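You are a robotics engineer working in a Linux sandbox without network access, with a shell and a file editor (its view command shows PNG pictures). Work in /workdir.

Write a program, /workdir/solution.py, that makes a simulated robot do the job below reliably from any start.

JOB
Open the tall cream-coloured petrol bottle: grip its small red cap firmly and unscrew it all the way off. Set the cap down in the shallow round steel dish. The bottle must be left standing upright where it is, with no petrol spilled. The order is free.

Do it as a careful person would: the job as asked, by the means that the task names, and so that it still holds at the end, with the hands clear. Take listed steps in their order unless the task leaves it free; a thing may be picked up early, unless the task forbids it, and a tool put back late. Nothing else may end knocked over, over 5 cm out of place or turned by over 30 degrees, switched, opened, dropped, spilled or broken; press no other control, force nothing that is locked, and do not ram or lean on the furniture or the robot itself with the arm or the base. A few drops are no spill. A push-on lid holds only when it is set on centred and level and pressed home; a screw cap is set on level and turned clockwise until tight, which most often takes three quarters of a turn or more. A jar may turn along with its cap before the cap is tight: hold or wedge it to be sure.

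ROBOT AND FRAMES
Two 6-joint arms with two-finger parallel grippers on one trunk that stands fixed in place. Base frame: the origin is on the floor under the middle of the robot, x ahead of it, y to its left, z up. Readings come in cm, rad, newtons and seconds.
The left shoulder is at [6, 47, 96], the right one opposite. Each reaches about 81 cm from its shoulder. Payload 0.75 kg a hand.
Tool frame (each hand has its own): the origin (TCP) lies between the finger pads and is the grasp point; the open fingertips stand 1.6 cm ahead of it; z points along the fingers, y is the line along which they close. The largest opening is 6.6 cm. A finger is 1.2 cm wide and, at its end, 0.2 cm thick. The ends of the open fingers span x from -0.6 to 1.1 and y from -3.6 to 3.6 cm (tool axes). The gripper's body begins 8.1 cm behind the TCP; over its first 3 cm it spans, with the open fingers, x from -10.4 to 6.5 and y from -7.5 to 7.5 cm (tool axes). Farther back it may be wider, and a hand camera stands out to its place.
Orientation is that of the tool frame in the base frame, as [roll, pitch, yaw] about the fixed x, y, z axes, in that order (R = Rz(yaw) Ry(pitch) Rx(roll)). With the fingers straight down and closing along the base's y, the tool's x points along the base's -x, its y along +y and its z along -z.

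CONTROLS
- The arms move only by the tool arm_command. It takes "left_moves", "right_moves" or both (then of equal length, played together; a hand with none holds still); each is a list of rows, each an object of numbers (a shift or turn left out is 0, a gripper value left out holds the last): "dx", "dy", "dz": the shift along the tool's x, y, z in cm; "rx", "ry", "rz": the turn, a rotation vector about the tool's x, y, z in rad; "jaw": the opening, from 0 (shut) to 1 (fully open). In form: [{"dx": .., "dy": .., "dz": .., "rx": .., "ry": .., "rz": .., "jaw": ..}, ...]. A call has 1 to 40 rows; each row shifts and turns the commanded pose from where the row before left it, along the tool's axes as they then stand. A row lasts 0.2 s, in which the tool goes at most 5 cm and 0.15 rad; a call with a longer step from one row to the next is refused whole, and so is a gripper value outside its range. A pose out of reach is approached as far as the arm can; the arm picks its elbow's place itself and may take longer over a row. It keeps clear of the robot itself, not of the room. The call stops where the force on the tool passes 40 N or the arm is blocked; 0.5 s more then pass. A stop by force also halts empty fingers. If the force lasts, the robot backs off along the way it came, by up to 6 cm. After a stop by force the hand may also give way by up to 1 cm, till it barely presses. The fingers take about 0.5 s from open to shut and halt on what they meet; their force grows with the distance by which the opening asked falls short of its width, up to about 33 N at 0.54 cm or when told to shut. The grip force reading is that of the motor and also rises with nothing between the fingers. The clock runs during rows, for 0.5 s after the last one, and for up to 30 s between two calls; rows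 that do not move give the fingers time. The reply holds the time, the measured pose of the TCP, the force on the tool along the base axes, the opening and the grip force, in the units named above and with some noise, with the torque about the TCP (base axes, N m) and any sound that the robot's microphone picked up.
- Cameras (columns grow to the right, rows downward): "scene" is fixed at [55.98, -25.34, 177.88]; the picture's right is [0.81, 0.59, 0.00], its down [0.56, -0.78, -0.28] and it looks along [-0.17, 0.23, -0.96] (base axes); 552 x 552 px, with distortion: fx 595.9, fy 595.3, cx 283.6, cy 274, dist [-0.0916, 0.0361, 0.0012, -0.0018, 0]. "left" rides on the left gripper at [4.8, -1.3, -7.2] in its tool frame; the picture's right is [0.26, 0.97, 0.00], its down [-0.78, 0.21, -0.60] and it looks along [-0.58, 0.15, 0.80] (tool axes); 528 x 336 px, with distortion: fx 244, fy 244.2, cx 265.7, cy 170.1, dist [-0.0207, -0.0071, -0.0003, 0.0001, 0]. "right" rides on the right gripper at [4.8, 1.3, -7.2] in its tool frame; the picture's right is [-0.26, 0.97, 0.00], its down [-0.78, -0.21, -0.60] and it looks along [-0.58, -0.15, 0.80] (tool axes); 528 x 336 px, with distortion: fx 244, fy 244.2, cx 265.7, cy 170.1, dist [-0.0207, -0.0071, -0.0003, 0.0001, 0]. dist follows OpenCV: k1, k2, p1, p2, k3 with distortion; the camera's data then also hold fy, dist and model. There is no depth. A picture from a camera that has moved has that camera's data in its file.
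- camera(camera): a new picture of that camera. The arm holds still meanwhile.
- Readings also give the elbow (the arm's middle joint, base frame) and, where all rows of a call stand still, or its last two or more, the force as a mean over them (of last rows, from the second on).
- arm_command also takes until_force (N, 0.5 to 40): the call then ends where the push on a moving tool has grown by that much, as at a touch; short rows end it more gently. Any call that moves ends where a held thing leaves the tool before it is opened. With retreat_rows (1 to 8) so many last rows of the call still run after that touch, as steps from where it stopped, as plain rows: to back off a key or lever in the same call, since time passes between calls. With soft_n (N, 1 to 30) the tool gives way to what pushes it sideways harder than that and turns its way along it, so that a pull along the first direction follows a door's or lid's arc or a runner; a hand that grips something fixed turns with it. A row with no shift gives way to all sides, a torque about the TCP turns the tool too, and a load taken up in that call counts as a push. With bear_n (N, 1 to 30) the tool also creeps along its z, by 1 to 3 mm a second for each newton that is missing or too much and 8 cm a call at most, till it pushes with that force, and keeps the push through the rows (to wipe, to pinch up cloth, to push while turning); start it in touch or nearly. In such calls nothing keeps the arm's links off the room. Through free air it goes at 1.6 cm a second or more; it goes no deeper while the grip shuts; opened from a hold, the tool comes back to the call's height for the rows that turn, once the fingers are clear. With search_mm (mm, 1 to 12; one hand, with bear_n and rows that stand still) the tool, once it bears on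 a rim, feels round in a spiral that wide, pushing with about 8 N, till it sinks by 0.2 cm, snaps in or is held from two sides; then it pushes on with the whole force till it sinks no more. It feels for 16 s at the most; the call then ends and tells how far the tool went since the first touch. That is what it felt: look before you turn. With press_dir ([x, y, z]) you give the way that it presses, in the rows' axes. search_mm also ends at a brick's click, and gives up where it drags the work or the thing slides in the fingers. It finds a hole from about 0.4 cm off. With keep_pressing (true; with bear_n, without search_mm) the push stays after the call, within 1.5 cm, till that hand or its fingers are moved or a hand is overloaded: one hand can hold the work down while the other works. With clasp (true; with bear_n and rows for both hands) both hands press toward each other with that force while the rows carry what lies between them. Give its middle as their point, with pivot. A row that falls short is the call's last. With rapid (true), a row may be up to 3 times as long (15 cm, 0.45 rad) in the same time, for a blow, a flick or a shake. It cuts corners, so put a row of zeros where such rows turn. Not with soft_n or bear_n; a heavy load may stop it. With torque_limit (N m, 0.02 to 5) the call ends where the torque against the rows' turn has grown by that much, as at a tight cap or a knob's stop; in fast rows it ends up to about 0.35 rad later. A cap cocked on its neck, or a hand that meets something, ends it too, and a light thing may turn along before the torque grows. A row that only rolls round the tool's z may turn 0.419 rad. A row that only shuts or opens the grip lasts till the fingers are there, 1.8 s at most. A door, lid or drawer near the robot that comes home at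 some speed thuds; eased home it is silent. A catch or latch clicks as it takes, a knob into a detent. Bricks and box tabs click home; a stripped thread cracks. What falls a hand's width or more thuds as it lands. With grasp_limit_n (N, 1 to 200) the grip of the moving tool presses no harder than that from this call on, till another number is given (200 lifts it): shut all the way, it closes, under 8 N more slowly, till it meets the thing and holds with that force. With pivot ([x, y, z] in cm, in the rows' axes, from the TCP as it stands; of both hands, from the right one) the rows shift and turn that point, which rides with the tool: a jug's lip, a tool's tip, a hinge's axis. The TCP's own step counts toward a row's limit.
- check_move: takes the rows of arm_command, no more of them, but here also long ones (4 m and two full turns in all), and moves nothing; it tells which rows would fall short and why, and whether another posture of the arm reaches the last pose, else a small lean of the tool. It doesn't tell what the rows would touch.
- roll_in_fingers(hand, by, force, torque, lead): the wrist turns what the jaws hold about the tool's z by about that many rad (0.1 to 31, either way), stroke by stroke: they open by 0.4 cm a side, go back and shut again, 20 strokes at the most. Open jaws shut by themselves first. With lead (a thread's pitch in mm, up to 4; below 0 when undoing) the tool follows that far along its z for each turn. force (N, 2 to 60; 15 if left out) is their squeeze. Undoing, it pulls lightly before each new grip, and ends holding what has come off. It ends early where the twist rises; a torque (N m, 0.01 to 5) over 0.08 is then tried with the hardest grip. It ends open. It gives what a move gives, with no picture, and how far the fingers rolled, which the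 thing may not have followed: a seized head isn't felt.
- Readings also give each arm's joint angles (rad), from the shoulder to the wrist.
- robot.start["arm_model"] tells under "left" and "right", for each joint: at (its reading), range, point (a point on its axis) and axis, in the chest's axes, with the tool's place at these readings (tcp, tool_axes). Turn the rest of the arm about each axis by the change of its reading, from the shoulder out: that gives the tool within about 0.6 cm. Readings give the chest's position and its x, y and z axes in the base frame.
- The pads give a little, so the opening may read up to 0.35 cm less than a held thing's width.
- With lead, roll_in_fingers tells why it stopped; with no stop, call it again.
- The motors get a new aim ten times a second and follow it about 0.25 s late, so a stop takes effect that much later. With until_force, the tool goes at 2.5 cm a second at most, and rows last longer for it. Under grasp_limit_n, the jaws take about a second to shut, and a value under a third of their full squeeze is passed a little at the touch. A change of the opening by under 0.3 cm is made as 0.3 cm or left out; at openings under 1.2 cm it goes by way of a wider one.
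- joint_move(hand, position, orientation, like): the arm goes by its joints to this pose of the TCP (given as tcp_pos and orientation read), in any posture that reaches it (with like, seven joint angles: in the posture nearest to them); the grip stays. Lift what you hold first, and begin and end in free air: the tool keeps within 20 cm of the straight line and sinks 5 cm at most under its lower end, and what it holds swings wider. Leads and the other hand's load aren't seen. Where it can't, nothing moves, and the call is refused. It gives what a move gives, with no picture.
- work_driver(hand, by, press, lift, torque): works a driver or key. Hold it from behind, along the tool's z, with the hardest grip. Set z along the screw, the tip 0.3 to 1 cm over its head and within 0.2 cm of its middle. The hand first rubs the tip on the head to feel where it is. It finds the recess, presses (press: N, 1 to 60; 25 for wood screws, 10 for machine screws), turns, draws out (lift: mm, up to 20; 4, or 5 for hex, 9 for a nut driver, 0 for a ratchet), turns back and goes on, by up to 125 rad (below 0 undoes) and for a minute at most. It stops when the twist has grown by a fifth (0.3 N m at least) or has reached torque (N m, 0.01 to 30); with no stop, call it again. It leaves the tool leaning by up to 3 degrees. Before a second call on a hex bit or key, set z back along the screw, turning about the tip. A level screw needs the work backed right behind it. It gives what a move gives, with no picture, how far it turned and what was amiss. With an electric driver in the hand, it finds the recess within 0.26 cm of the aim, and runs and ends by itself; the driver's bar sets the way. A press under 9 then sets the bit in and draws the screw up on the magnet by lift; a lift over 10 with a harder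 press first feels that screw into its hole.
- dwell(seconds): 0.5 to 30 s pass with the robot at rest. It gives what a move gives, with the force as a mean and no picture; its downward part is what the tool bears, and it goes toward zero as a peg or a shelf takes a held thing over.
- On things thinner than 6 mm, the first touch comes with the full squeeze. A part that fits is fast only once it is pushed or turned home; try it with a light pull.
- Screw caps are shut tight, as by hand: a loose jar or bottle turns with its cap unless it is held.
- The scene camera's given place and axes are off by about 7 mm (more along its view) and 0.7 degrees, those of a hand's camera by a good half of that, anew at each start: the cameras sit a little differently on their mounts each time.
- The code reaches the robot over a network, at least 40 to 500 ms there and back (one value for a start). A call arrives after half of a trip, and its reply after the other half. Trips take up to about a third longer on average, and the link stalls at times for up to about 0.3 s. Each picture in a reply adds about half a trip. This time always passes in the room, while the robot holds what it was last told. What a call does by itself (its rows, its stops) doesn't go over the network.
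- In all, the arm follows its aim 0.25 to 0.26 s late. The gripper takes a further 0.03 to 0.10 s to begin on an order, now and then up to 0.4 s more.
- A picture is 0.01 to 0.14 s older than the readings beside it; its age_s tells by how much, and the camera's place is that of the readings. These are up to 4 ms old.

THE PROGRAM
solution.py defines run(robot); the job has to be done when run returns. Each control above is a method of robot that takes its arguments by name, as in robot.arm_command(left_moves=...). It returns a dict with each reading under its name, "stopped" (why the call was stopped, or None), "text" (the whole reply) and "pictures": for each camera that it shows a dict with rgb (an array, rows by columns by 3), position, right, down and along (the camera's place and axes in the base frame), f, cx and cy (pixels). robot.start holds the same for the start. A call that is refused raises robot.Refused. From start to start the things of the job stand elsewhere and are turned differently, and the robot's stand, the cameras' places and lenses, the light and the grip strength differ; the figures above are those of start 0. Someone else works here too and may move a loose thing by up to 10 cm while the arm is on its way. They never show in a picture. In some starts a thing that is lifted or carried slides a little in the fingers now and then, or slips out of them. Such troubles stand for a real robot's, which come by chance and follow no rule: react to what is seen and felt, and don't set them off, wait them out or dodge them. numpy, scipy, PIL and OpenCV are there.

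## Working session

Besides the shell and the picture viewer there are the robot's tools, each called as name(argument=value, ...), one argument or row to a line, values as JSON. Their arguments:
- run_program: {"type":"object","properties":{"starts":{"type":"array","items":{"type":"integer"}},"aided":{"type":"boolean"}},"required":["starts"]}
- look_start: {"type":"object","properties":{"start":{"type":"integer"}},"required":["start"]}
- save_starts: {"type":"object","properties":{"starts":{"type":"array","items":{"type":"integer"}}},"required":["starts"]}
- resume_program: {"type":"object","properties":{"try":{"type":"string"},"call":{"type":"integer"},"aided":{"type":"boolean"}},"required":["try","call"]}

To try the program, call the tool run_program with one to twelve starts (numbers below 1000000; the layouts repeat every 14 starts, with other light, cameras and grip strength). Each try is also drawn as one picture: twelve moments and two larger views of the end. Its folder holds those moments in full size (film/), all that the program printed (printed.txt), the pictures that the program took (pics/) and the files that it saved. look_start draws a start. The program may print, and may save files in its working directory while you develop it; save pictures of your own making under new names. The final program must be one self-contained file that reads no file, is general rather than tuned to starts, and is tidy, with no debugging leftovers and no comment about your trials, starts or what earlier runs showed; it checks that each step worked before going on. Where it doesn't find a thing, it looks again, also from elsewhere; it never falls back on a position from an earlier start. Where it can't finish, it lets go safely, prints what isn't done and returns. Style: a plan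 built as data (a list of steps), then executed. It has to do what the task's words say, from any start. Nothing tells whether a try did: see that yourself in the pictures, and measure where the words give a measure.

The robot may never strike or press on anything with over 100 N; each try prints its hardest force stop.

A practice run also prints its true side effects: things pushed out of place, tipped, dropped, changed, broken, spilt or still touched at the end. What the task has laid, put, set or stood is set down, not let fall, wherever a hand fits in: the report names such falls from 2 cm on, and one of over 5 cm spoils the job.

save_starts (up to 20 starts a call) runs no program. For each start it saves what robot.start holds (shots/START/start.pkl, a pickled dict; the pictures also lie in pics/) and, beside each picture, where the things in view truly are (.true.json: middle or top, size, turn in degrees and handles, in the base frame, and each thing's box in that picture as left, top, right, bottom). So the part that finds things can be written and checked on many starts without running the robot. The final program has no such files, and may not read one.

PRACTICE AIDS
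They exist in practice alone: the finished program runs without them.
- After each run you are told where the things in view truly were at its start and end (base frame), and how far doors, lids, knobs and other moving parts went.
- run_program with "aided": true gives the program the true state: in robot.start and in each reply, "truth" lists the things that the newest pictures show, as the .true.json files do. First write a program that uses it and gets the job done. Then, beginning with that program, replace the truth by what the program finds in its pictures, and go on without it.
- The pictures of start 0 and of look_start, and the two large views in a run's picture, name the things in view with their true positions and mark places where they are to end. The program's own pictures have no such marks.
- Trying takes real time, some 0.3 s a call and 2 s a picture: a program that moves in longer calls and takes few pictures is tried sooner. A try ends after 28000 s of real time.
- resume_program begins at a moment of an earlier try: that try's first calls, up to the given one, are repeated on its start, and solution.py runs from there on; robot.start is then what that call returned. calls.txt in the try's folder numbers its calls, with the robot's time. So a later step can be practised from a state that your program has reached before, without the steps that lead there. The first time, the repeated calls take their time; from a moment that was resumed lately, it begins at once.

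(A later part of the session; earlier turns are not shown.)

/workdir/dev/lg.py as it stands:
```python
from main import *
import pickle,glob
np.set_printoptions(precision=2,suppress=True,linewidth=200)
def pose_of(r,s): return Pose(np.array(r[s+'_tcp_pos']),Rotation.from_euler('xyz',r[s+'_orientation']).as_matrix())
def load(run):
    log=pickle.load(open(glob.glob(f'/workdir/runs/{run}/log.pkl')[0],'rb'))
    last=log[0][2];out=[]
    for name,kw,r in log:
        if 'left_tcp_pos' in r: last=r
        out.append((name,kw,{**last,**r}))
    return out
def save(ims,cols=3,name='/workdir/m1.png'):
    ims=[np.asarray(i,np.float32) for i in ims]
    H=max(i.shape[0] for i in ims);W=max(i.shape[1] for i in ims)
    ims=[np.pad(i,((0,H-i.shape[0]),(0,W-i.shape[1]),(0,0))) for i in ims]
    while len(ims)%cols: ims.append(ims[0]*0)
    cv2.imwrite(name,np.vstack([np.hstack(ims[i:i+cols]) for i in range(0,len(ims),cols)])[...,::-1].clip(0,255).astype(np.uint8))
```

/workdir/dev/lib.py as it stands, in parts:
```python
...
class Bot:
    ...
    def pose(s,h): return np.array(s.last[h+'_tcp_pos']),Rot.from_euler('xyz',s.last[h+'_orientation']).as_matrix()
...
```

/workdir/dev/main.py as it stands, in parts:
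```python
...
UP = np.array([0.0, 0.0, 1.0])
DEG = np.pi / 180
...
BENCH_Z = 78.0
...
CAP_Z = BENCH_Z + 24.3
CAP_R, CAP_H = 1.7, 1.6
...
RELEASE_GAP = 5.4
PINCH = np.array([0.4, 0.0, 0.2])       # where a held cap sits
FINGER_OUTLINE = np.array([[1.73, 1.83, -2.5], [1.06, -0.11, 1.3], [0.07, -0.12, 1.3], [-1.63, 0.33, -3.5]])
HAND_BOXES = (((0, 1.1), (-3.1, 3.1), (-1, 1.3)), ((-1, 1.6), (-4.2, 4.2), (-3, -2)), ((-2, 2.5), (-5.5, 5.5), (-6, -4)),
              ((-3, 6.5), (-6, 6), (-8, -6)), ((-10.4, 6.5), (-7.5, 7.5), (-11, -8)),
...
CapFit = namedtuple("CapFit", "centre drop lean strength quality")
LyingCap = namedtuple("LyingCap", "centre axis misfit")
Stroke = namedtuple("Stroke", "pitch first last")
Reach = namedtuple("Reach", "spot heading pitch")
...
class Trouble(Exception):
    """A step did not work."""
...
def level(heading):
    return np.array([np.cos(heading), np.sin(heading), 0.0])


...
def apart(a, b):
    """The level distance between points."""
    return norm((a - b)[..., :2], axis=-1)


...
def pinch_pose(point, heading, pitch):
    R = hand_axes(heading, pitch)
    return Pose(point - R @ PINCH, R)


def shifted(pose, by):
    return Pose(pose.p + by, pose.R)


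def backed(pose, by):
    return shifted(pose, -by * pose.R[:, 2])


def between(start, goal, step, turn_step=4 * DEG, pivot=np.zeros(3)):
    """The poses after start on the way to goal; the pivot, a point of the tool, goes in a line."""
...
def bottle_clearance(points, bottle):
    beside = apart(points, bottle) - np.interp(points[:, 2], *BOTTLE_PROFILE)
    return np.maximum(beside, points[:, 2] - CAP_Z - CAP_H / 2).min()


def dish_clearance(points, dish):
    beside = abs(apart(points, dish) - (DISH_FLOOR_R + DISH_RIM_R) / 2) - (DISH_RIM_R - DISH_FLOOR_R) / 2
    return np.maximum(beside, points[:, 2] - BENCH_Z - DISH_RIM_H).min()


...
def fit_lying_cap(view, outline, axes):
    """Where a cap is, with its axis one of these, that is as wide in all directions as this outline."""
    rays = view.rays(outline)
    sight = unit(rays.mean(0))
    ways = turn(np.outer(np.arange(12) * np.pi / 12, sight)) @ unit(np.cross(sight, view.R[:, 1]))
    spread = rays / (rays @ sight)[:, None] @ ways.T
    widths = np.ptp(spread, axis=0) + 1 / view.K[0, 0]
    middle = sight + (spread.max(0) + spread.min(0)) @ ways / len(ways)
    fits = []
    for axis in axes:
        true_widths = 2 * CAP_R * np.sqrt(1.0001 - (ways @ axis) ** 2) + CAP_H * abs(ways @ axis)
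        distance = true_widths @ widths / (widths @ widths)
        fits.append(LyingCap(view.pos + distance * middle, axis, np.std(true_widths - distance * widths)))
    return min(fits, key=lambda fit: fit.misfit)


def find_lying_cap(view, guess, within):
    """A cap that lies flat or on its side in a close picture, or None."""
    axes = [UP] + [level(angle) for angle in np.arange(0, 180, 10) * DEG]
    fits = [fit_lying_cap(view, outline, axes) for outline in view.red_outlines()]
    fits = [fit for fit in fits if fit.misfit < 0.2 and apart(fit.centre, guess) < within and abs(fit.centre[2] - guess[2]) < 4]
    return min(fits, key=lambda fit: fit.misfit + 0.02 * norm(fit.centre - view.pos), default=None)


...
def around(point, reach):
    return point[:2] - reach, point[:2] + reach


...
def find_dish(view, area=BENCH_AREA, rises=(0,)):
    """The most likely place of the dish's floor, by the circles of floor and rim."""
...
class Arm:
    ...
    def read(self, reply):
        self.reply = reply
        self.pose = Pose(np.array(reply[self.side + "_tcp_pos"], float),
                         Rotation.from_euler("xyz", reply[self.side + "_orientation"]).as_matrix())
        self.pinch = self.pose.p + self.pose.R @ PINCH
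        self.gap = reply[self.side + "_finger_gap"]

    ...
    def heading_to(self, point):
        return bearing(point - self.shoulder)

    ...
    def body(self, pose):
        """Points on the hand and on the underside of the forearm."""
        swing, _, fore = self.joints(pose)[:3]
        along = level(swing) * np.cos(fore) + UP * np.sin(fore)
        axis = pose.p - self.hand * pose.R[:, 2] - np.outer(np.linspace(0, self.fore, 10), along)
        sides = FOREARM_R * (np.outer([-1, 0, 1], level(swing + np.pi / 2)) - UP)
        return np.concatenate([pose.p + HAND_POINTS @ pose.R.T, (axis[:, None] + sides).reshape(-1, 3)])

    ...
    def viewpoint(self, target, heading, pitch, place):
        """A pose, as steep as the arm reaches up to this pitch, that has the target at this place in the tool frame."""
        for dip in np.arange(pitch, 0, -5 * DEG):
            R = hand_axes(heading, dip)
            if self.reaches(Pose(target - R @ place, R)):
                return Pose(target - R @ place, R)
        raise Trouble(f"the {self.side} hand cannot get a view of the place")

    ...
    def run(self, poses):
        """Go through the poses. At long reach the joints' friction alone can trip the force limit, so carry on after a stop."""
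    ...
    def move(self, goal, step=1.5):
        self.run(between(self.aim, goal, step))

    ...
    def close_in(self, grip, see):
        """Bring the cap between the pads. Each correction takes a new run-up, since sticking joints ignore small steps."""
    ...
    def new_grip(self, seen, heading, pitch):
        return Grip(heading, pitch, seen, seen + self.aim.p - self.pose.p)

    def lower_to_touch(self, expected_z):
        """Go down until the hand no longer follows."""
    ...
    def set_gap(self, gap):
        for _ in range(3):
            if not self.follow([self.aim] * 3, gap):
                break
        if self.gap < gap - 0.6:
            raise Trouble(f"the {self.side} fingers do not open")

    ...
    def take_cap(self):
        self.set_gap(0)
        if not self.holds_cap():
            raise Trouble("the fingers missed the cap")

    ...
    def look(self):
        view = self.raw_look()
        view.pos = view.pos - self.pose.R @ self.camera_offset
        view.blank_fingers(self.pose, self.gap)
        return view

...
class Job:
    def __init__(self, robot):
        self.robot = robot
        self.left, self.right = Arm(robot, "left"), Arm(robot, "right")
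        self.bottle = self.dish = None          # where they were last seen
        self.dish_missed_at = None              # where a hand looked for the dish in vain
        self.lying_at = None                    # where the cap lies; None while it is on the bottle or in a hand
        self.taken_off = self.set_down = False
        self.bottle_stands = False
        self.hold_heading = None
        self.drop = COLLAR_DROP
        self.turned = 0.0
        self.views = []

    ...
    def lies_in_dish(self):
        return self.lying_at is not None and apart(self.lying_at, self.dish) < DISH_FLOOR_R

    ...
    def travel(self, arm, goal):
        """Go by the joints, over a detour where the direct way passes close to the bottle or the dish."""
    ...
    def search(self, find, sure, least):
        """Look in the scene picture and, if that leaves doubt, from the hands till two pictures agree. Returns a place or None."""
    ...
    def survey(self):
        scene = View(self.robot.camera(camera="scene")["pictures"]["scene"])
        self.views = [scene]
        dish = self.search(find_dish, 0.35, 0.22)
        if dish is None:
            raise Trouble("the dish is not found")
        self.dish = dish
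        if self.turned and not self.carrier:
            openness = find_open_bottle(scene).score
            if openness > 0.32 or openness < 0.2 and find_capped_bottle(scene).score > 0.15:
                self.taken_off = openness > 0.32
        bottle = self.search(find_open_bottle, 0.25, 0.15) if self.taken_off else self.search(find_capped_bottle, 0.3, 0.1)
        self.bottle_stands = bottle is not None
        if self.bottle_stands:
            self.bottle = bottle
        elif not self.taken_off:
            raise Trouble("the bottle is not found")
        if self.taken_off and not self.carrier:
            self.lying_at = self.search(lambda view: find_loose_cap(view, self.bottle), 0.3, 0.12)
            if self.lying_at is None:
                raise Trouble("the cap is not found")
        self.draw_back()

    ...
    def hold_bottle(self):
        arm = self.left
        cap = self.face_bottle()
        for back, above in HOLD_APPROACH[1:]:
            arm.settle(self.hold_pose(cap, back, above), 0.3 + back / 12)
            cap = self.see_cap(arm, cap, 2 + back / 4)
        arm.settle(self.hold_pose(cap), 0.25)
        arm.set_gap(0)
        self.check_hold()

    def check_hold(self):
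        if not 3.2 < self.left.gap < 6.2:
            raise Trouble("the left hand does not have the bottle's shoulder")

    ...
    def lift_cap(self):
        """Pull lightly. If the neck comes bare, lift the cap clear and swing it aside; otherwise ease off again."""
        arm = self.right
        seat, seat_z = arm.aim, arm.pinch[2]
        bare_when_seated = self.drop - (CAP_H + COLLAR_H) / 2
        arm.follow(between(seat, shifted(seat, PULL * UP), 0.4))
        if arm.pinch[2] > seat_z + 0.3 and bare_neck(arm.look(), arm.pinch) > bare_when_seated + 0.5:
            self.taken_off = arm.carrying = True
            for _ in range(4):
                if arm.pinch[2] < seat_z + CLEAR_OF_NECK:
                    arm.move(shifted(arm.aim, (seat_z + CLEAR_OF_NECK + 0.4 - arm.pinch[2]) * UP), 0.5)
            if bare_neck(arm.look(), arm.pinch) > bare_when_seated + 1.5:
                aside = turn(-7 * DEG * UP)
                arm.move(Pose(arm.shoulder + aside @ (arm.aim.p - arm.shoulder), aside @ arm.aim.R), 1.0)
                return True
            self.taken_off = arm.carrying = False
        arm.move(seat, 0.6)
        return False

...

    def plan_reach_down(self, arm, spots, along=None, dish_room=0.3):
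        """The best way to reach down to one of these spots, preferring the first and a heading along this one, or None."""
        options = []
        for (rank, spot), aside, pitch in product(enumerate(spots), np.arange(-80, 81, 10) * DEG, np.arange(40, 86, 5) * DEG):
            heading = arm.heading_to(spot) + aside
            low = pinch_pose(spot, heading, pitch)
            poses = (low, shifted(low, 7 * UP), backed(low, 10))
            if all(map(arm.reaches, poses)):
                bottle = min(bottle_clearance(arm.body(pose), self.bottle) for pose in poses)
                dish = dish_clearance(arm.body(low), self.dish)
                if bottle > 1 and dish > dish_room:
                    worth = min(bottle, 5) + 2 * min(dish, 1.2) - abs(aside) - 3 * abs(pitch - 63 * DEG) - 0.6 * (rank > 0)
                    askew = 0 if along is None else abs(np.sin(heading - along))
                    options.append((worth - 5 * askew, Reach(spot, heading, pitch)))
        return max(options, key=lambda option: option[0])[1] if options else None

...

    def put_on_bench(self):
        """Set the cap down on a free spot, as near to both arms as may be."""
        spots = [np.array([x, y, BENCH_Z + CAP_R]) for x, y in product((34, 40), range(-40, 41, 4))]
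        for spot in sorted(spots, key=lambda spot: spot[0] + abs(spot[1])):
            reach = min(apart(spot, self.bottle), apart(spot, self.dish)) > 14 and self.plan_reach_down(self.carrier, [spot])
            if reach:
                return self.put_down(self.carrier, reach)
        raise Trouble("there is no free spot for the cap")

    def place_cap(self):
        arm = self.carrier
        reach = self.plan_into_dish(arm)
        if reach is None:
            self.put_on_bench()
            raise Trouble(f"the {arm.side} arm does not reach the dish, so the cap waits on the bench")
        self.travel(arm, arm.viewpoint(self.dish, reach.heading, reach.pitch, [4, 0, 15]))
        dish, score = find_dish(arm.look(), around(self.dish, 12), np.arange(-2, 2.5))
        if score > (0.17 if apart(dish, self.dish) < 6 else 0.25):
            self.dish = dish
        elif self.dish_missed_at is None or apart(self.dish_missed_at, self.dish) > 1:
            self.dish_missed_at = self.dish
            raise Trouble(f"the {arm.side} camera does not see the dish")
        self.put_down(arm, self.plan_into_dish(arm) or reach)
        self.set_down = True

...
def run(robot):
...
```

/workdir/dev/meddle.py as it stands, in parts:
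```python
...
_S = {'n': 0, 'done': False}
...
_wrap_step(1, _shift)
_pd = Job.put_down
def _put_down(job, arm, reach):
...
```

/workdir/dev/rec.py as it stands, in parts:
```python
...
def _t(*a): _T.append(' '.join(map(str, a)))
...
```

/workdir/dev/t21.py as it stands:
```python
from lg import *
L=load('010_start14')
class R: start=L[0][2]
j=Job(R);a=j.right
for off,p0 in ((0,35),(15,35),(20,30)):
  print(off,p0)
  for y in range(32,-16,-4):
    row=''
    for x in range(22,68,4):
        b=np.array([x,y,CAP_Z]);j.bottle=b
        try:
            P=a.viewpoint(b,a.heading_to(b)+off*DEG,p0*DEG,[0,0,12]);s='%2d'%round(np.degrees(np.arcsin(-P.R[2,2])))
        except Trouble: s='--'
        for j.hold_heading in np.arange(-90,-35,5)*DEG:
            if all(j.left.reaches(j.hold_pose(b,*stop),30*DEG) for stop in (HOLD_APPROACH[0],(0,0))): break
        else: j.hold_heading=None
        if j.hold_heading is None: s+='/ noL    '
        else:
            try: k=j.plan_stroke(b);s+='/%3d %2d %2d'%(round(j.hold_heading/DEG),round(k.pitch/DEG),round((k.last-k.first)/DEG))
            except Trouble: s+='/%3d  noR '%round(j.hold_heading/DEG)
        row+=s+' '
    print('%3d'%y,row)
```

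```bash
cd /workdir/dev && cat > t23.py <<'EOF'
from lg import *
import sys,json
from multiprocessing import Pool
def plan(j,arm,spot,asides,pitches,back=10,dish_room=-0.4,broom=1):
    for aside,pitch in product(asides,pitches):
        low=pinch_pose(spot,arm.heading_to(spot)+aside,pitch)
        poses=(low,shifted(low,7*UP),backed(low,back))
        if all(map(arm.reaches,poses)):
            if min(bottle_clearance(arm.body(p),j.bottle) for p in poses)>broom and dish_clearance(arm.body(low),j.dish)>dish_room and arm.body(low)[:,2].min()>BENCH_Z-0.3: return True
    return False
def one(k):
    st=pickle.load(open(f'/workdir/shots/{k}/start.pkl','rb'))
    class R: start=st
    j=Job(R)
    t={x['name']:x for x in (lambda d:d if isinstance(d,list) else d.get('things',d))(json.load(open(f'/workdir/shots/{k}/pics/000_scene.true.json')))}
    if 'petrol bottle' not in t or 'screw dish' not in t: return k,'',[]
    j.bottle=np.array([*t['petrol bottle']['centre'][:2],CAP_Z]);j.dish=np.array([*t['screw dish']['centre'][:2],79.4])
    rows=[];cnt=np.zeros(3)
    for x in range(66,24,-3):
        row=''
        for y in range(30,-45,-3):
            s=np.array([x,y,BENCH_Z+1.5])
            if apart(s,j.bottle)<5.8: row+='B';continue
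            d=apart(s,j.dish)
            if d<8: row+='D';continue
            if min(apart(s,j.bottle+t*(j.dish-j.bottle)) for t in np.linspace(0,1,11))>16: row+=' ';continue
            if any(plan(j,a,s,np.arange(-80,81,10)*DEG,np.arange(40,86,5)*DEG) for a in (j.right,j.left)): row+='.';cnt[0]+=1
            elif any(plan(j,a,s,np.arange(-180,180,10)*DEG,np.arange(30,125,5)*DEG) for a in (j.right,j.left)): row+='+';cnt[1]+=1
            else: row+='X';cnt[2]+=1
        rows.append('%3d '%x+row)
    return k,'\n'.join(rows),cnt
if __name__=='__main__':
    with Pool(4) as p:
        for k,s,c in p.imap(one,[0,1,2,8,9,10]): print(k,c);print(s)
EOF
nproc; time python t23.py
```

```text
2
0 [87.  2. 24.]
 66        ..XXXXX....       
 63       ..XXXXX.......     
 60      ...XXXXX+.X.....    
 57      ...XBBBXXDDDD...    
 54      ...BBBBXDDDDDD..    
 51      ...XBBBXDDDDDD..    
 48      ....XB+.XDDDD...    
 45       .........DD....    
 42        .............     
 39         ...........      
 36                ..        
 33                          
 30                          
 27                          
1 [123.   4.  10.]
 66                          
 63                          
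 60            .             
 57         ...........      
 54        ...XX+.........   
 51        ...XXX..........  
 48       ....BBB.....DD.... 
 45       ...XBBBX..+DDDD... 
 42       ...+BBBX+.DDDDD... 
 39       ....XBX...DDDDD... 
 36        ..........DDDD... 
 33         ..........D....  
 30          ..............  
 27               .......    
2 [102.  10.  20.]
 66          XXX.            
 63        .+XX....          
 60       ..+XX.X..          
 57     ....XDDDD...         
 54    .....XDDDD...         
 51  .......DDDDDD..         
 48 ...++...XDDDD...         
 45 ..++XX...DDDD...         
 42 ..+XX+.........          
 39 .XBBBX........           
 36 .BBBB+.......            
 33 .XBBB......              
 30 .+XX......               
 27 ........                 
8 [132.   6.  15.]
 66          XXX.......      
 63         ..XXX........... 
 60        ..+XXX+...........
 57        ..+XBX.......DD...
 54       ...XBBB+....DDDDD..
 51       ...XBBBX....DDDDD..
 48       ...+BBB+....DDDDD..
 45        ....X.......DDDD..
 42        .............D....
 39         .................
 36           .............  
 33                          
 30                          
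 27                          
9 [138.   6.   5.]
 66                          
 63                          
 60                          
 57              .....       
 54           .........      
 51        .............     
 48     ..........DDD...     
 45  ............DDDDD...    
 42 ....++.......DDDDD...    
 39 ...+XX.......DDDDD...    
 36 ...BBB........DDD...     
 33 ..XBBB+.............     
 30 ..XBBB+............      
 27 ..+BBX...........        
10 [115.   5.  23.]
 66       ..XXXXX.......     
 63     ..XXXXX...XDD....    
 60    ...XXXX...XDDDD...    
 57   ....XXXXX..DDDDD...    
 54   ...+BBB++..DDDDD...    
 51   ...BBBB+....DDDD...    
 48   ...XBBB......DD....    
 45   ....+X............     
 42    ................      
 39     ...........          
 36      .....               
 33                          
 30                          
 27                          
real	0m17.013s
user	0m31.125s
sys	0m0.097s
```

```bash
cd /workdir/dev && sed -i 's/for off,p0 in ((0,35),(15,35),(20,30)):/for off,p0 in ((10,35),):/; s/range(32,-16,-4)/range(32,-30,-4)/' t21.py && python t21.py; cat > t24.py <<'EOF'
from lg import *
import os,re
for d in sorted(glob.glob('/workdir/runs/01[0-2]*')):
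    T=open(d+'/trace.txt').read().split('\n')
    try: i=max(k for k,l in enumerate(T) if l.startswith('STEP set the cap'))
    except ValueError: continue
    zs=[(float(re.search(r'p=\[.*, (.*)\]',l).group(1)),float(re.search(r'gap=(\S+)',l).group(1))) for l in T[i:i+40] if ' r n=' in l]
    k=next((k for k,(z,g) in enumerate(zs) if g>4.5),None)
    print(os.path.basename(d),zs[k-1][0] if k else None,end=' | ')
EOF
python t24.py
```

```text
10 35
 32 30/ noL     30/-80  noR  25/-90  noR  25/-90  noR  20/-90  noR  15/-90  noR  10/-90  noR  --/-90  noR  --/-90  noR  --/-90  noR  --/-85  noR  --/-80  noR  
 28 35/-90 15 16 35/-90 15 16 35/-90  noR  30/-90  noR  30/-90  noR  25/-90  noR  20/-90  noR  15/-90  noR   5/-90  noR  --/-90  noR  --/-90  noR  --/-80  noR  
 24 35/-90 25 48 35/-90 20 48 35/-90 20 32 35/-90  0 18 35/-90  noR  30/-90  noR  30/-90  noR  25/-90  noR  20/-90  noR  10/-90  noR  --/-90  noR  --/-85  noR  
 20 35/-90 30 68 35/-90 25 68 35/-90 25 64 35/-90 25 52 35/-90 20 44 35/-90  0 18 35/-90  noR  30/-90  noR  25/-90  noR  20/-90  noR  15/-90  noR  --/-80  noR  
 16 35/-90 35 68 35/-90 35 68 35/-90 35 68 35/-90 30 68 35/-90 25 68 35/-90 25 52 35/-90 20 40 35/-90 15 28 35/-90  noR  30/-90  noR  20/-90  noR  15/-80  noR  
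 12 35/-90 35 68 35/-90 35 68 35/-90 35 68 35/-90 35 68 35/-90 35 68 35/-90 30 68 35/-90 25 64 35/-90 20 52 35/-90  0 18 35/-90  noR  30/-90  noR  20/-75  noR  
  8 35/-90 35 68 35/-90 35 68 35/-90 35 68 35/-90 35 68 35/-90 35 68 35/-90 35 68 35/-90 35 68 35/-90 25 68 35/-90 25 44 35/-90 20 20 35/-85  noR  30/-75  noR  
  4 35/-90 35 68 35/-90 35 68 35/-90 35 68 35/-90 35 68 35/-90 35 68 35/-90 35 68 35/-90 35 68 35/-90 35 68 35/-90 25 68 35/-90 25 48 35/-80 20 20 35/-65  noR  
  0 35/-90 35 68 35/-90 35 68 35/-90 35 68 35/-90 35 68 35/-90 35 68 35/-90 35 68 35/-90 35 68 35/-90 35 68 35/-90 35 68 35/-85 25 60 35/-75 25 36 35/-60  0 18 
 -4 35/-90 35 30 35/-90 35 30 35/-90 35 68 35/-90 35 68 35/-90 35 68 35/-90 35 68 35/-90 35 68 35/-90 35 68 35/-90 35 64 35/-80 35 52 35/-65 25 36 35/ noL     
 -8 35/-90 35 30 35/-90 35 30 35/-90 35 30 35/-90 35 32 35/-90 35 68 35/-90 35 68 35/-90 35 68 35/-90 35 64 35/-85 35 58 35/-70 35 40 35/ noL     35/ noL     
-12 35/-90 35 68 35/-90 35 30 35/-90 35 30 35/-90 35 30 35/-90 35 30 35/-90 35 68 35/-90 35 64 35/-85 35 56 35/-70 35 40 35/ noL     35/ noL     35/ noL     
-16 35/-90 35 68 35/-90 35 68 35/-90 35 32 35/-90 35 30 35/-90 35 30 35/-90 35 32 35/-85 35 56 35/-70 35 38 35/ noL     35/ noL     35/ noL     35/ noL     
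-20 35/-90 35 68 35/-90 35 68 35/-90 35 68 35/-90 35 66 35/-90 35 30 35/-85 35 30 35/ noL     35/ noL     35/ noL     35/ noL     35/ noL     35/ noL     
-24 35/-90 35 68 35/-90 35 68 35/-90 35 66 35/-90 35 62 35/ noL     35/ noL     35/ noL     35/ noL     35/ noL     35/ noL     35/ noL     35/ noL     
-28 35/-90 35 68 35/ noL     35/ noL     35/ noL     35/ noL     35/ noL     35/ noL     35/ noL     35/ noL     35/ noL     35/ noL     35/ noL     
010_start1 81.41 | 010_start10 81.37 | 010_start11 81.48 | 010_start12 81.15 | 010_start13 80.84 | 010_start3 81.1 | 010_start4 81.61 | 010_start6 81.25 | 010_start7 81.43 | 010_start8 81.48 | 010_start9 81.12 | 011_start14 81.01 | 011_start15 81.4 | 011_start16 81.57 | 011_start17 81.11 | 011_start18 81.6 | 011_start19 81.26 | 011_start20 81.3 | 011_start21 81.43 | 011_start22 81.45 | 011_start23 81.12 | 011_start24 81.46 | 011_start44 81.61 | 012_start25 81.45 | 012_start26 81.18 | 012_start27 80.84 | 012_start28 81.01 | 012_start29 81.41 | 012_start30 81.74 | 012_start31 81.11 | 012_start32 81.86 | 012_start33 81.24 | 012_start34 81.27 | 012_start35 81.45 | 012_start36 81.46 | 
```

```bash
cd /workdir/dev && python - <<'EOF'
s=open('main.py').read()
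def rep(a,b):
    global s
    assert s.count(a)==1,(s.count(a),a)
    s=s.replace(a,b)
rep('''PINCH = np.array([0.4, 0.0, 0.2])       # where a held cap sits
''','''PINCH = np.array([0.4, 0.0, 0.2])       # where a held cap sits
CAMERA = np.array([4.8, 0.0, -7.2])
''')
rep('''LyingCap = namedtuple("LyingCap", "centre axis misfit")''','''LyingCap = namedtuple("LyingCap", "centre misfit")''')
rep('''LyingCap(view.pos + distance * middle, axis, np.std''','''LyingCap(view.pos + distance * middle, np.std''')
rep('''        self.taken_off = self.set_down = False
''','''        self.tried_headings = []                # from where a hand has gone for the lying cap in vain
        self.unscrewed = self.taken_off = self.set_down = False
''')
rep('''self.bottle), 0.3, 0.12)''','''self.bottle), 0.3, 0.21)''')
rep('''            self.check_hold()
            arm.run(between(arm.aim, pinch_pose(begin.seen + to_end''','''            self.check_hold()
            if self.unscrewed and self.lift_cap():
                return
            arm.run(between(arm.aim, pinch_pose(begin.seen + to_end''')
rep('''            self.taken_off = arm.carrying = True
''','''            self.unscrewed = self.taken_off = arm.carrying = True
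''')
rep('''            self.taken_off = arm.carrying = False
        arm.move(seat, 0.6)''','''        self.unscrewed = self.taken_off = arm.carrying = False
        arm.move(seat, 0.6)''')
a=s.index('    def plan_reach_down(');b=s.index('    def put_on_bench(')
s=s[:a]+'''    def plan_reach_down(self, arm, spots, dish_room=0.3):
        """The best way to reach down to one of these spots, the first for choice, or None."""
        options = []
        for (rank, spot), aside, pitch in product(enumerate(spots), np.arange(-90, 91, 10) * DEG, np.arange(40, 106, 5) * DEG):
            heading = arm.heading_to(spot) + aside
            low = pinch_pose(spot, heading, pitch)
            poses = (low, shifted(low, 7 * UP), backed(low, 10))
            if all(map(arm.reaches, poses)):
                bottle = min(bottle_clearance(arm.body(pose), self.bottle) for pose in poses)
                dish = dish_clearance(arm.body(low), self.dish)
                if bottle > 1 and dish > dish_room:
                    hidden = dish_clearance(np.linspace(low.p + low.R @ CAMERA, spot - UP, 20), self.dish) < 0.3
                    tried = sum(abs(heading - old) < 25 * DEG for old in self.tried_headings)
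                    room = min(bottle, 5) + 2 * min(dish, 1.2)
                    cost = abs(aside) + 3 * abs(pitch - 63 * DEG) + 0.6 * (rank > 0) + 3 * hidden + 2 * tried
                    options.append((room - cost, Reach(spot, heading, pitch)))
        return max(options, key=lambda option: option[0])[1] if options else None

    def plan_into_dish(self, arm):
        middle = self.dish + CAP_R * UP
        return self.plan_reach_down(arm, [middle] + [middle + 2 * level(angle) for angle in np.arange(6) * np.pi / 3])

    def plan_to_lying_cap(self, arm, spot):
        return self.plan_reach_down(arm, [spot], -0.4)

    def see_place_to_pinch(self, arm, guess, within):
        for _ in range(2):
            cap = find_lying_cap(arm.look(), guess, within)
            if cap:
                return cap.centre + 0.65 * UP
        raise Trouble(f"the {arm.side} camera does not see the lying cap")

    def pick_up_cap(self):
        self.set_down = self.lies_in_dish()
        arms = [arm for arm in (self.right, self.left) if self.plan_to_lying_cap(arm, self.lying_at)]
        if not arms:
            if self.set_down:
                return
            raise Trouble("the cap lies out of reach")
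        arm = next((arm for arm in arms if self.plan_into_dish(arm)), arms[0])
        spot, heading, pitch = self.plan_to_lying_cap(arm, self.lying_at)
        try:
            arm.set_gap(RELEASE_GAP)
            self.travel(arm, arm.viewpoint(spot, heading, pitch, [1, 0, 11]))
            spot = self.see_place_to_pinch(arm, spot, 12)
            _, heading, pitch = self.plan_to_lying_cap(arm, spot) or (spot, heading, pitch)
            self.travel(arm, backed(pinch_pose(spot, heading, pitch), 6))
            grip = arm.new_grip(self.see_place_to_pinch(arm, spot, 4), heading, pitch)
            arm.close_in(grip, self.see_place_to_pinch)
            arm.take_cap()
        except Trouble:
            self.tried_headings.append(heading)
            raise
        arm.carrying, self.lying_at, self.set_down, self.tried_headings = True, None, False, []
        arm.move(shifted(arm.aim, 8 * UP), 1.0)

    def hover(self, arm, reach):
        self.travel(arm, pinch_pose(reach.spot + 6.5 * UP, reach.heading, reach.pitch))

    def put_down(self, arm, reach):
        """From a hover, lower the cap till it touches, and let go if that is where it should."""
        expected_z = pinch_pose(*reach).p[2]
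        arm.lower_to_touch(expected_z)
        if arm.pose.p[2] > expected_z + 1.9:
            raise Trouble("something is in the way under the hand")
        arm.carrying, self.lying_at = False, reach.spot
        arm.set_gap(RELEASE_GAP)
        arm.move(shifted(arm.aim, 7 * UP), 1.0)

'''+s[b:]
rep('''                return self.put_down(self.carrier, reach)
''','''                self.hover(self.carrier, reach)
                return self.put_down(self.carrier, reach)
''')
rep('''        self.put_down(arm, self.plan_into_dish(arm) or reach)
''','''        reach = self.plan_into_dish(arm) or reach
        self.hover(arm, reach)
        dish, score = find_dish(arm.look(), around(self.dish, 12), np.arange(-2, 2.5))
        if score > 0.25 and apart(dish, self.dish) > 3:
            self.dish = dish
            raise Trouble("the dish has moved")
        self.put_down(arm, reach)
''')
open('main.py','w').write(s)
EOF
cat > sc.py <<'EOF'
_SC = {1: ('drop', ['place_cap', 'travel'], 1, 0.3),
       4: ('drop', ['lift_cap', 'move'], 1, 0.0),
       8: ('put', (-7, 0)),
       3: ('drop', ['place_cap', 'travel'], 1, 0.5),
       6: ('drop', ['place_cap', 'travel'], 1, 0.55),
       11: ('put', (0, 6.5)),
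       12: ('drop', ['place_cap', 'travel'], 1, 0.45),
       }
EOF
python - <<'EOF'
s=open('/workdir/dev/meddle.py').read()
a=s.index('_pd = Job.put_down')
s=s[:a]+'''_hv = Job.hover
def _hover(job, arm, reach):
    sc = _S.get('sc')
    if sc and sc[0] == 'put' and not _S['done']:
        _S['done'] = True; _t('MEDDLE', sc)
        job.dish = job.dish + [*sc[1], 0]
        reach = Reach(reach.spot + [*sc[1], 0], reach.heading, reach.pitch)
    return _hv(job, arm, reach)
Job.hover = _hover
'''
open('/workdir/dev/meddle.py','w').write(s)
EOF
cat main.py rec.py meddle.py sc.py > ../solution.py; python -c "import main"
```

```text
(no output)
```

run_program(
  starts=[43,46,50,45,48,53,54,56,63,65],
  aided=true,
)

```text
start 43: the program ran to its end; ended at 187 s after 76 calls; force stops 0; side effects: petrol bottle/cap was dropped, not set down; picture: runs/016_start43/film.png
truly, at the start (base frame, cm): petrol bottle middle [44.2, -2.9, 90.4], turned -13.0 degrees; lid middle [44.2, -2.9, 102.3], turned -13.0 degrees; screw dish middle [40.9, -25.0, 80.1], turned 109.0 degrees
truly, at the end (base frame, cm): petrol bottle middle [44.3, -3.1, 90.4], turned -11.0 degrees; lid middle [44.1, -26.8, 80.2], turned -155.0 degrees; screw dish middle [40.9, -25.0, 80.1], turned 109.0 degrees
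scenario 1 ('drop', ['place_cap', 'travel'], 1, 0.3)
Could not set the cap down in the dish: the cap slipped out of the fingers.
Could not pick the cap up: the right camera does not see the lying cap.
Done: the bottle stands open and its cap lies in the dish.

start 46: the program ran to its end; ended at 255 s after 118 calls; force stops 0; side effects: none; picture: runs/016_start46/film.png
truly, at the start (base frame, cm): petrol bottle middle [37.2, 8.0, 90.4], turned -85.0 degrees; lid middle [37.2, 8.0, 102.3], turned -85.0 degrees; screw dish middle [40.7, -13.2, 80.1], turned -158.0 degrees
truly, at the end (base frame, cm): petrol bottle middle [36.6, 7.7, 90.4], turned -66.0 degrees; lid middle [40.4, -12.9, 80.2], turned 157.0 degrees; screw dish middle [40.4, -13.0, 80.1], turned -158.0 degrees
scenario 4 ('drop', ['lift_cap', 'move'], 1, 0.0)
Could not unscrew the cap and lift it off: the cap slipped out of the fingers.
Done: the bottle stands open and its cap lies in the dish.

start 50: the program ran to its end; ended at 172 s after 79 calls; force stops 0; side effects: none; picture: runs/016_start50/film.png
truly, at the start (base frame, cm): petrol bottle middle [51.2, -3.0, 90.4], turned -57.0 degrees; lid middle [51.2, -3.0, 102.3], turned -58.0 degrees; screw dish middle [49.7, -30.5, 80.1], turned 110.0 degrees
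truly, at the end (base frame, cm): petrol bottle middle [51.3, -3.0, 90.4], turned -58.0 degrees; lid middle [44.5, -28.9, 80.2], turned -169.0 degrees; screw dish middle [48.9, -29.3, 80.1], turned 121.0 degrees
scenario 8 ('put', (-7, 0))
Done: the bottle stands open and its cap lies in the dish.

start 45: the program ran to its end; ended at 409 s after 210 calls; force stops 0; side effects: petrol bottle/cap was dropped, not set down; picture: runs/016_start45/film.png
truly, at the start (base frame, cm): petrol bottle middle [41.4, 3.7, 90.4], turned -102.0 degrees; lid middle [41.4, 3.7, 102.3], turned -102.0 degrees; screw dish middle [39.2, -13.0, 80.1], turned 0.0 degrees
truly, at the end (base frame, cm): petrol bottle middle [41.4, 3.7, 90.4], turned -101.0 degrees; lid middle [46.2, -14.3, 81.1], turned -173.0 degrees; screw dish middle [41.5, -14.6, 80.1], turned 18.0 degrees
scenario 3 ('drop', ['place_cap', 'travel'], 1, 0.5)
Could not set the cap down in the dish: the cap slipped out of the fingers.
Could not pick the cap up: the right camera does not see the lying cap.
Could not pick the cap up: the cap lies out of reach.
Could not pick the cap up: the right camera does not see the lying cap.
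Could not pick the cap up: the right camera does not see the lying cap.
Could not pick the cap up: the right camera does not see the lying cap.
Could not pick the cap up: the right camera does not see the lying cap.
Not done: the cap is not in the dish.

start 48: the program ran to its end; ended at 231 s after 102 calls; force stops 0; side effects: none; picture: runs/016_start48/film.png
truly, at the start (base frame, cm): petrol bottle middle [45.1, 10.8, 90.4], turned -123.0 degrees; lid middle [45.1, 10.8, 102.3], turned -123.0 degrees; screw dish middle [40.5, -31.0, 80.1], turned -72.0 degrees
truly, at the end (base frame, cm): petrol bottle middle [45.2, 10.7, 90.4], turned -124.0 degrees; lid middle [42.3, -30.6, 80.2], turned 53.0 degrees; screw dish middle [40.5, -31.1, 80.1], turned -73.0 degrees
scenario 6 ('drop', ['place_cap', 'travel'], 1, 0.55)
Could not set the cap down in the dish: the cap slipped out of the fingers.
Done: the bottle stands open and its cap lies in the dish.

start 53: the program ran to its end; ended at 230 s after 101 calls; force stops 0; side effects: none; picture: runs/016_start53/film.png
truly, at the start (base frame, cm): petrol bottle middle [44.9, 15.4, 90.4], turned -80.0 degrees; lid middle [44.9, 15.4, 102.3], turned -80.0 degrees; screw dish middle [36.1, -11.5, 80.1], turned 7.0 degrees
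truly, at the end (base frame, cm): petrol bottle middle [45.1, 15.3, 90.4], turned -80.0 degrees; lid middle [35.2, -12.1, 80.2], turned 150.0 degrees; screw dish middle [35.7, -11.7, 80.1], turned 11.0 degrees
scenario 11 ('put', (0, 6.5))
Could not set the cap down in the dish: something is in the way under the hand.
Done: the bottle stands open and its cap lies in the dish.

start 54: the program ran to its end; ended at 190 s after 84 calls; force stops 0; side effects: petrol bottle/cap was dropped, not set down; picture: runs/016_start54/film.png
truly, at the start (base frame, cm): petrol bottle middle [46.8, 13.7, 90.4], turned 37.0 degrees; lid middle [46.8, 13.7, 102.3], turned 37.0 degrees; screw dish middle [42.7, -7.6, 80.1], turned -131.0 degrees
truly, at the end (base frame, cm): petrol bottle middle [46.8, 13.7, 90.4], turned 38.0 degrees; lid middle [51.8, 10.6, 79.7], turned 153.0 degrees; screw dish middle [42.7, -7.6, 80.1], turned -131.0 degrees
truly, parts that move: toolbox hasp turns from 186 (shut) to 0 (open) degrees: -0 at the start, -0 to -0 on the way, -0 at the end
scenario 12 ('drop', ['place_cap', 'travel'], 1, 0.45)
Could not set the cap down in the dish: the cap slipped out of the fingers.
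Could not pick the cap up: the cap lies out of reach.
Could not pick the cap up: the cap lies out of reach.
Could not pick the cap up: the cap lies out of reach.
Could not pick the cap up: the cap lies out of reach.
Could not pick the cap up: the cap lies out of reach.
Could not pick the cap up: the cap lies out of reach.
Not done: the cap is not in the dish.

start 56: the program ran to its end; ended at 214 s after 89 calls; force stops 0; side effects: none; picture: runs/016_start56/film.png
truly, at the start (base frame, cm): petrol bottle middle [53.7, 0.6, 90.4], turned 119.0 degrees; lid middle [53.7, 0.6, 102.3], turned 119.0 degrees; screw dish middle [51.8, -16.5, 80.1], turned -106.0 degrees
truly, at the end (base frame, cm): petrol bottle middle [53.8, 0.6, 90.4], turned 121.0 degrees; lid middle [51.2, -17.3, 80.2], turned 46.0 degrees; screw dish middle [51.7, -16.5, 80.1], turned -106.0 degrees
truly, parts that move: toolbox hasp turns from 186 (shut) to 0 (open) degrees: -0 at the start, -0 to -0 on the way, -0 at the end
scenario 0 
Done: the bottle stands open and its cap lies in the dish.

start 63: the program ran to its end; ended at 168 s after 79 calls; force stops 0; side effects: none; picture: runs/016_start63/film.png
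truly, at the start (base frame, cm): petrol bottle middle [49.1, 9.7, 90.4], turned 137.0 degrees; lid middle [49.1, 9.7, 102.3], turned 137.0 degrees; screw dish middle [50.8, -24.5, 80.1], turned 105.0 degrees
truly, at the end (base frame, cm): petrol bottle middle [49.1, 9.6, 90.4], turned 137.0 degrees; lid middle [49.9, -24.5, 80.2], turned 44.0 degrees; screw dish middle [50.7, -24.5, 80.1], turned 106.0 degrees
truly, parts that move: toolbox hasp turns from 186 (shut) to 0 (open) degrees: -0 at the start, -0 to -0 on the way, -0 at the end
scenario 7 
Done: the bottle stands open and its cap lies in the dish.

start 65: the program ran to its end; ended at 216 s after 85 calls; force stops 1, the hardest at 40 N; side effects: none; picture: runs/016_start65/film.png
truly, at the start (base frame, cm): petrol bottle middle [32.0, 18.2, 90.4], turned 102.0 degrees; lid middle [32.0, 18.2, 102.3], turned 102.0 degrees; screw dish middle [42.3, -14.8, 80.1], turned 121.0 degrees
truly, at the end (base frame, cm): petrol bottle middle [31.9, 17.9, 90.4], turned 101.0 degrees; lid middle [41.8, -15.5, 80.2], turned 16.0 degrees; screw dish middle [42.3, -14.9, 80.1], turned 120.0 degrees
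scenario 9 
Done: the bottle stands open and its cap lies in the dish.
```

```bash
cd /workdir/runs && for k in 43 45 54; do echo == $k; sed -n '/MEDDLE/,$p' 016_start$k/trace.txt | grep -v " l n=" | cut -c1-200 | head -75; done
```

```text
== 43
MEDDLE drop at row 4
      #51 t=132.6 r n=22 p=[39.54, -26.78, 94.13] F=16 gap=0.0  heard: thud
TROUBLE Trouble('the cap slipped out of the fingers')
STEP clear the view | cap loose
      #52 t=134.4 r n=3 p=[39.52, -26.83, 94.11] F=15 gap=6.57 
      #53 t=136.5 r n=7 p=[39.34, -26.83, 96.05] F=11 gap=6.57 
      #54 t=139.7 r n=12 p=[35.9, -28.83, 108.48] F=9 gap=6.57 
      #55 t=142.7 r n=11 p=[30.07, -46.97, 115.27] F=9 gap=6.57 
STEP find the bottle, the cap and the dish | cap loose
      #60 pic scene {'pet': ([44.3, -3.1, 90.4], -11.0, 0), 'lid': ([44.1, -26.8, 80.2], -155.0, 180)}
    find_dish ([ 41.75 -25.25  79.4 ], 0.73)
    find_open_bottle ([ 45.25  -3.5  102.3 ], 0.70)
    find_open_bottle ([ 45.25  -3.5  102.3 ], 0.70)
    find_loose_cap ([ 45.  -27.   79.8], 0.86)
STEP pick the cap up | cap loose
    plan_reach_down right [ 45.  -27.   79.8][-12.84  65.  ]
    plan_reach_down left None
    plan_reach_down right [ 41.75 -25.25  81.1 ][31.32 65.  ]
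    plan_reach_down right [ 45.  -27.   79.8][-12.84  65.  ]
      #61 t=158.8 r n=3 p=[30.08, -46.98, 115.32] F=9 gap=5.38 
      #62 t=162.9 r n=17 p=[41.44, -26.13, 90.99] F=8 gap=5.38 
      #63 pic right 
    find_lying_cap ([ 43.5  -27.15  79.49], 0.12)
    plan_reach_down right [ 43.5  -27.15  80.14][-42.1  65. ]
      #64 t=165.7 r n=8 p=[41.82, -25.68, 86.28] F=15 gap=5.38 
      #65 pic right 
    find_lying_cap ([ 43.42 -27.55  80.35], 0.18)
      #66 t=170.0 r n=15 p=[43.96, -27.4, 81.74] F=8 gap=5.38 
      #67 pic right 
    find_lying_cap ([ 42.69 -25.79  81.51], 0.13)
      #68 t=173.2 r n=11 p=[42.58, -26.16, 82.3] F=8 gap=5.38 
      #69 pic right 
    find_lying_cap None
      #70 pic right 
    find_lying_cap None
TROUBLE Trouble('the right camera does not see the lying cap')
STEP clear the view | cap in the dish
      #71 t=176.1 r n=7 p=[42.2, -26.53, 83.05] F=10 gap=5.38 
      #72 t=179.3 r n=12 p=[39.39, -23.57, 95.19] F=9 gap=5.38 
      #73 t=184.6 r n=23 p=[30.32, -47.11, 115.57] F=9 gap=5.38 
STEP find the bottle, the cap and the dish | cap in the dish
      #74 pic scene 
    find_dish ([ 41.75 -25.25  79.4 ], 0.73)
    find_open_bottle ([ 45.25  -3.5  102.3 ], 0.69)
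    find_open_bottle ([ 45.25  -3.5  102.3 ], 0.69)
    find_loose_cap ([ 45.  -27.   79.8], 0.85)
      #75 t=186.6 r n=3 p=[30.32, -47.19, 115.6] F=9 gap=6.57 
STEP let go and draw the hands back | cap in the dish
STEP check the result | cap in the dish
      #76 pic scene 
    find_dish ([ 41.75 -25.25  79.4 ], 0.73)
    find_open_bottle ([ 45.25  -3.5  102.3 ], 0.69)
    find_open_bottle ([ 45.25  -3.5  102.3 ], 0.69)
    find_loose_cap ([ 45.  -27.   79.8], 0.86)
== 45
MEDDLE drop at row 7
      #58 t=141.5 r n=21 p=[36.05, -14.83, 93.59] F=15 gap=0.0  heard: thud
TROUBLE Trouble('the cap slipped out of the fingers')
STEP clear the view | cap loose
      #59 t=143.1 r n=3 p=[36.01, -14.79, 93.59] F=15 gap=6.6 
      #60 t=145.1 r n=7 p=[35.72, -15.11, 95.61] F=11 gap=6.6 
      #61 t=148.2 r n=12 p=[32.6, -18.74, 107.6] F=10 gap=6.6 
      #62 t=151.2 r n=12 p=[30.1, -47.26, 115.2] F=9 gap=6.6 
STEP find the bottle, the cap and the dish | cap loose
      #67 pic scene {'lid': ([43.9, -14.0, 81.1], 170.0, 90)}
    find_dish ([ 38.75 -12.    79.4 ], 0.66)
    find_open_bottle ([ 41.     4.75 102.3 ], 0.45)
    find_open_bottle ([ 41.     4.75 102.3 ], 0.45)
    find_loose_cap ([ 43.75 -13.25  79.8 ], 0.16)
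      #68 t=166.7 r n=11 p=[33.45, -23.66, 116.43] F=20 gap=6.6 
      #69 pic right 
    find_loose_cap ([ 44.   -14.75  79.8 ], 0.42)
      #70 t=168.5 r n=5 p=[31.79, -14.28, 116.6] F=21 gap=6.6 
      #71 pic right 
    find_loose_cap ([ 46.25 -15.5   79.8 ], 0.25)
      #72 t=170.2 r n=4 p=[29.9, -7.18, 116.58] F=27 gap=6.6 
      #73 pic right 
      #74 t=174.4 r n=17 p=[30.53, -47.04, 115.74] F=15 gap=6.6 
    find_loose_cap ([ 47.75 -16.    79.8 ], 0.27)
      #76 pic left 
    find_loose_cap ([ 44.5  -17.25  79.8 ], 0.16)
      #78 pic left 
    find_loose_cap ([ 45.5 -14.5  79.8], 0.12)
      #80 pic left 
    find_loose_cap ([59.5  0.  79.8], 0.08)
STEP pick the cap up | cap loose
    plan_reach_down right [ 44.   -14.75  79.8 ][40.36 65.  ]
    plan_reach_down left None
    plan_reach_down right [ 38.75 -12.    81.1 ][46.94 60.  ]
    plan_reach_down right [ 44.   -14.75  79.8 ][40.36 65.  ]
      #82 t=187.9 r n=3 p=[30.43, -47.02, 115.67] F=15 gap=5.4 
      #83 t=192.1 r n=18 p=[41.34, -16.97, 91.01] F=8 gap=5.4 
      #84 pic right 
    find_lying_cap ([ 44.25 -14.55  80.47], 0.13)
    plan_reach_down right [ 44.25 -14.55  81.12][60.35 65.  ]
      #85 t=195.0 r n=10 p=[42.85, -16.5, 87.21] F=15 gap=5.4 
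      #86 pic right 
    find_lying_cap ([ 43.57 -14.82  81.22], 0.09)
      #87 t=198.6 r n=14 p=[43.8, -14.79, 82.16] F=14 gap=5.4 
      #88 pic right 
    find_lying_cap ([ 44.09 -13.54  80.48], 0.08)
      #89 t=201.6 r n=11 p=[44.65, -13.12, 82.03] F=9 gap=5.4 
      #90 pic right {'lid': ([45.0, -13.7, 80.5], -179.0, 92), 'scr': ([40.2, -13.8, 81.7], 13.0, 25)}
    find_lying_cap ([ 45.02 -13.99  80.35], 0.17)
      #91 t=204.4 r n=10 p=[44.99, -13.55, 81.53] F=17 gap=5.33 
      #92 pic right {'lid': ([45.7, -13.8, 80.4], -179.0, 92), 'scr': ([40.9, -13.8, 81.8], 14.0, 28)}
    find_lying_cap None
      #93 pic right 
    find_lying_cap None
TROUBLE Trouble('the right camera does not see the lying cap')
STEP clear the view | cap in the dish
      #94 t=206.8 r n=7 p=[44.42, -13.88, 81.84] F=9 gap=5.38 
      #95 t=209.8 r n=12 p=[42.61, -17.31, 93.87] F=8 gap=5.4 
      #96 t=213.4 r n=15 p=[30.28, -46.86, 115.53] F=9 gap=5.4 
STEP find the bottle, the cap and the dish | cap in the dish
      #97 pic scene {'lid': ([45.4, -14.0, 81.1], -179.0, 90), 'scr': ([40.5, -14.1, 80.1], 15.0, 0)}
    find_dish ([ 40.25 -13.25  79.4 ], 0.66)
    find_open_bottle ([ 41.     4.75 102.3 ], 0.45)
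    find_open_bottle ([ 41.     4.75 102.3 ], 0.45)
    find_loose_cap ([ 45.   -12.75  79.8 ], 0.18)
      #98 t=216.6 r n=11 p=[33.84, -23.76, 116.61] F=18 gap=5.4 
      #99 pic right 
    find_loose_cap ([ 45.75 -14.75  79.8 ], 0.33)
      #100 t=218.5 r n=5 p=[31.74, -14.19, 116.48] F=23 gap=5.4 
      #101 pic right 
    find_loose_cap ([ 48.   -14.75  79.8 ], 0.24)
      #102 t=220.2 r n=4 p=[29.54, -7.25, 116.6] F=26 gap=5.4 
      #103 pic right 
      #104 t=224.3 r n=17 p=[30.23, -47.14, 116.12] F=15 gap=5.4 
    find_loose_cap ([ 48.75 -15.75  79.8 ], 0.19)
== 54
MEDDLE drop at row 4
      #70 t=164.2 r n=17 p=[40.77, -9.4, 93.04] F=15 gap=0.0  heard: thud
TROUBLE Trouble('the cap slipped out of the fingers')
STEP clear the view | cap loose
      #71 t=165.9 r n=3 p=[40.69, -9.32, 93.08] F=12 gap=6.58 
      #72 t=168.0 r n=7 p=[40.45, -9.54, 94.9] F=9 gap=6.58 
      #73 t=171.1 r n=12 p=[37.97, -12.24, 107.26] F=10 gap=6.58 
      #74 t=175.3 r n=18 p=[30.8, -47.1, 116.11] F=16 gap=6.58 
STEP find the bottle, the cap and the dish | cap loose
      #79 pic scene {'lid': ([51.8, 10.6, 79.7], 153.0, 90)}
    find_dish ([42.5 -7.  79.4], 0.79)
    find_open_bottle ([ 46.75  13.75 102.3 ], 0.60)
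    find_open_bottle ([ 46.75  13.75 102.3 ], 0.60)
    find_loose_cap ([51.5 11.5 79.8], 0.37)
STEP pick the cap up | cap loose
    plan_reach_down right None
    plan_reach_down left None
TROUBLE Trouble('the cap lies out of reach')
STEP clear the view | cap loose
STEP find the bottle, the cap and the dish | cap loose
      #80 pic scene 
    find_dish ([42.5 -7.  79.4], 0.79)
    find_open_bottle ([ 46.75  13.75 102.3 ], 0.60)
    find_open_bottle ([ 46.75  13.75 102.3 ], 0.60)
    find_loose_cap ([51.5  11.25 79.8 ], 0.38)
STEP pick the cap up | cap loose
    plan_reach_down right None
    plan_reach_down left None
TROUBLE Trouble('the cap lies out of reach')
STEP clear the view | cap loose
STEP find the bottle, the cap and the dish | cap loose
      #81 pic scene 
    find_dish ([42.5 -7.  79.4], 0.79)
    find_open_bottle ([ 46.75  13.75 102.3 ], 0.60)
    find_open_bottle ([ 46.75  13.75 102.3 ], 0.60)
    find_loose_cap ([51.5 11.5 79.8], 0.39)
STEP pick the cap up | cap loose
    plan_reach_down right None
    plan_reach_down left None
TROUBLE Trouble('the cap lies out of reach')
STEP clear the view | cap loose
STEP find the bottle, the cap and the dish | cap loose
      #82 pic scene 
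    find_dish ([42.5 -7.  79.4], 0.79)
    find_open_bottle ([ 46.75  13.75 102.3 ], 0.60)
    find_open_bottle ([ 46.75  13.75 102.3 ], 0.60)
    find_loose_cap ([51.5 11.5 79.8], 0.38)
STEP pick the cap up | cap loose
    plan_reach_down right None
    plan_reach_down left None
TROUBLE Trouble('the cap lies out of reach')
STEP clear the view | cap loose
STEP find the bottle, the cap and the dish | cap loose
      #83 pic scene 
    find_dish ([42.5 -7.  79.4], 0.79)
    find_open_bottle ([ 46.75  13.75 102.3 ], 0.60)
    find_open_bottle ([ 46.75  13.75 102.3 ], 0.60)
    find_loose_cap ([51.5  11.25 79.8 ], 0.39)
STEP pick the cap up | cap loose
    plan_reach_down right None
    plan_reach_down left None
TROUBLE Trouble('the cap lies out of reach')
STEP clear the view | cap loose
STEP find the bottle, the cap and the dish | cap loose
      #84 pic scene 
    find_dish ([42.5 -7.  79.4], 0.79)
    find_open_bottle ([ 46.75  13.75 102.3 ], 0.60)
    find_open_bottle ([ 46.75  13.75 102.3 ], 0.60)
    find_loose_cap ([51.5  11.25 79.8 ], 0.38)
STEP pick the cap up | cap loose
    plan_reach_down right None
    plan_reach_down left None
TROUBLE Trouble('the cap lies out of reach')
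```

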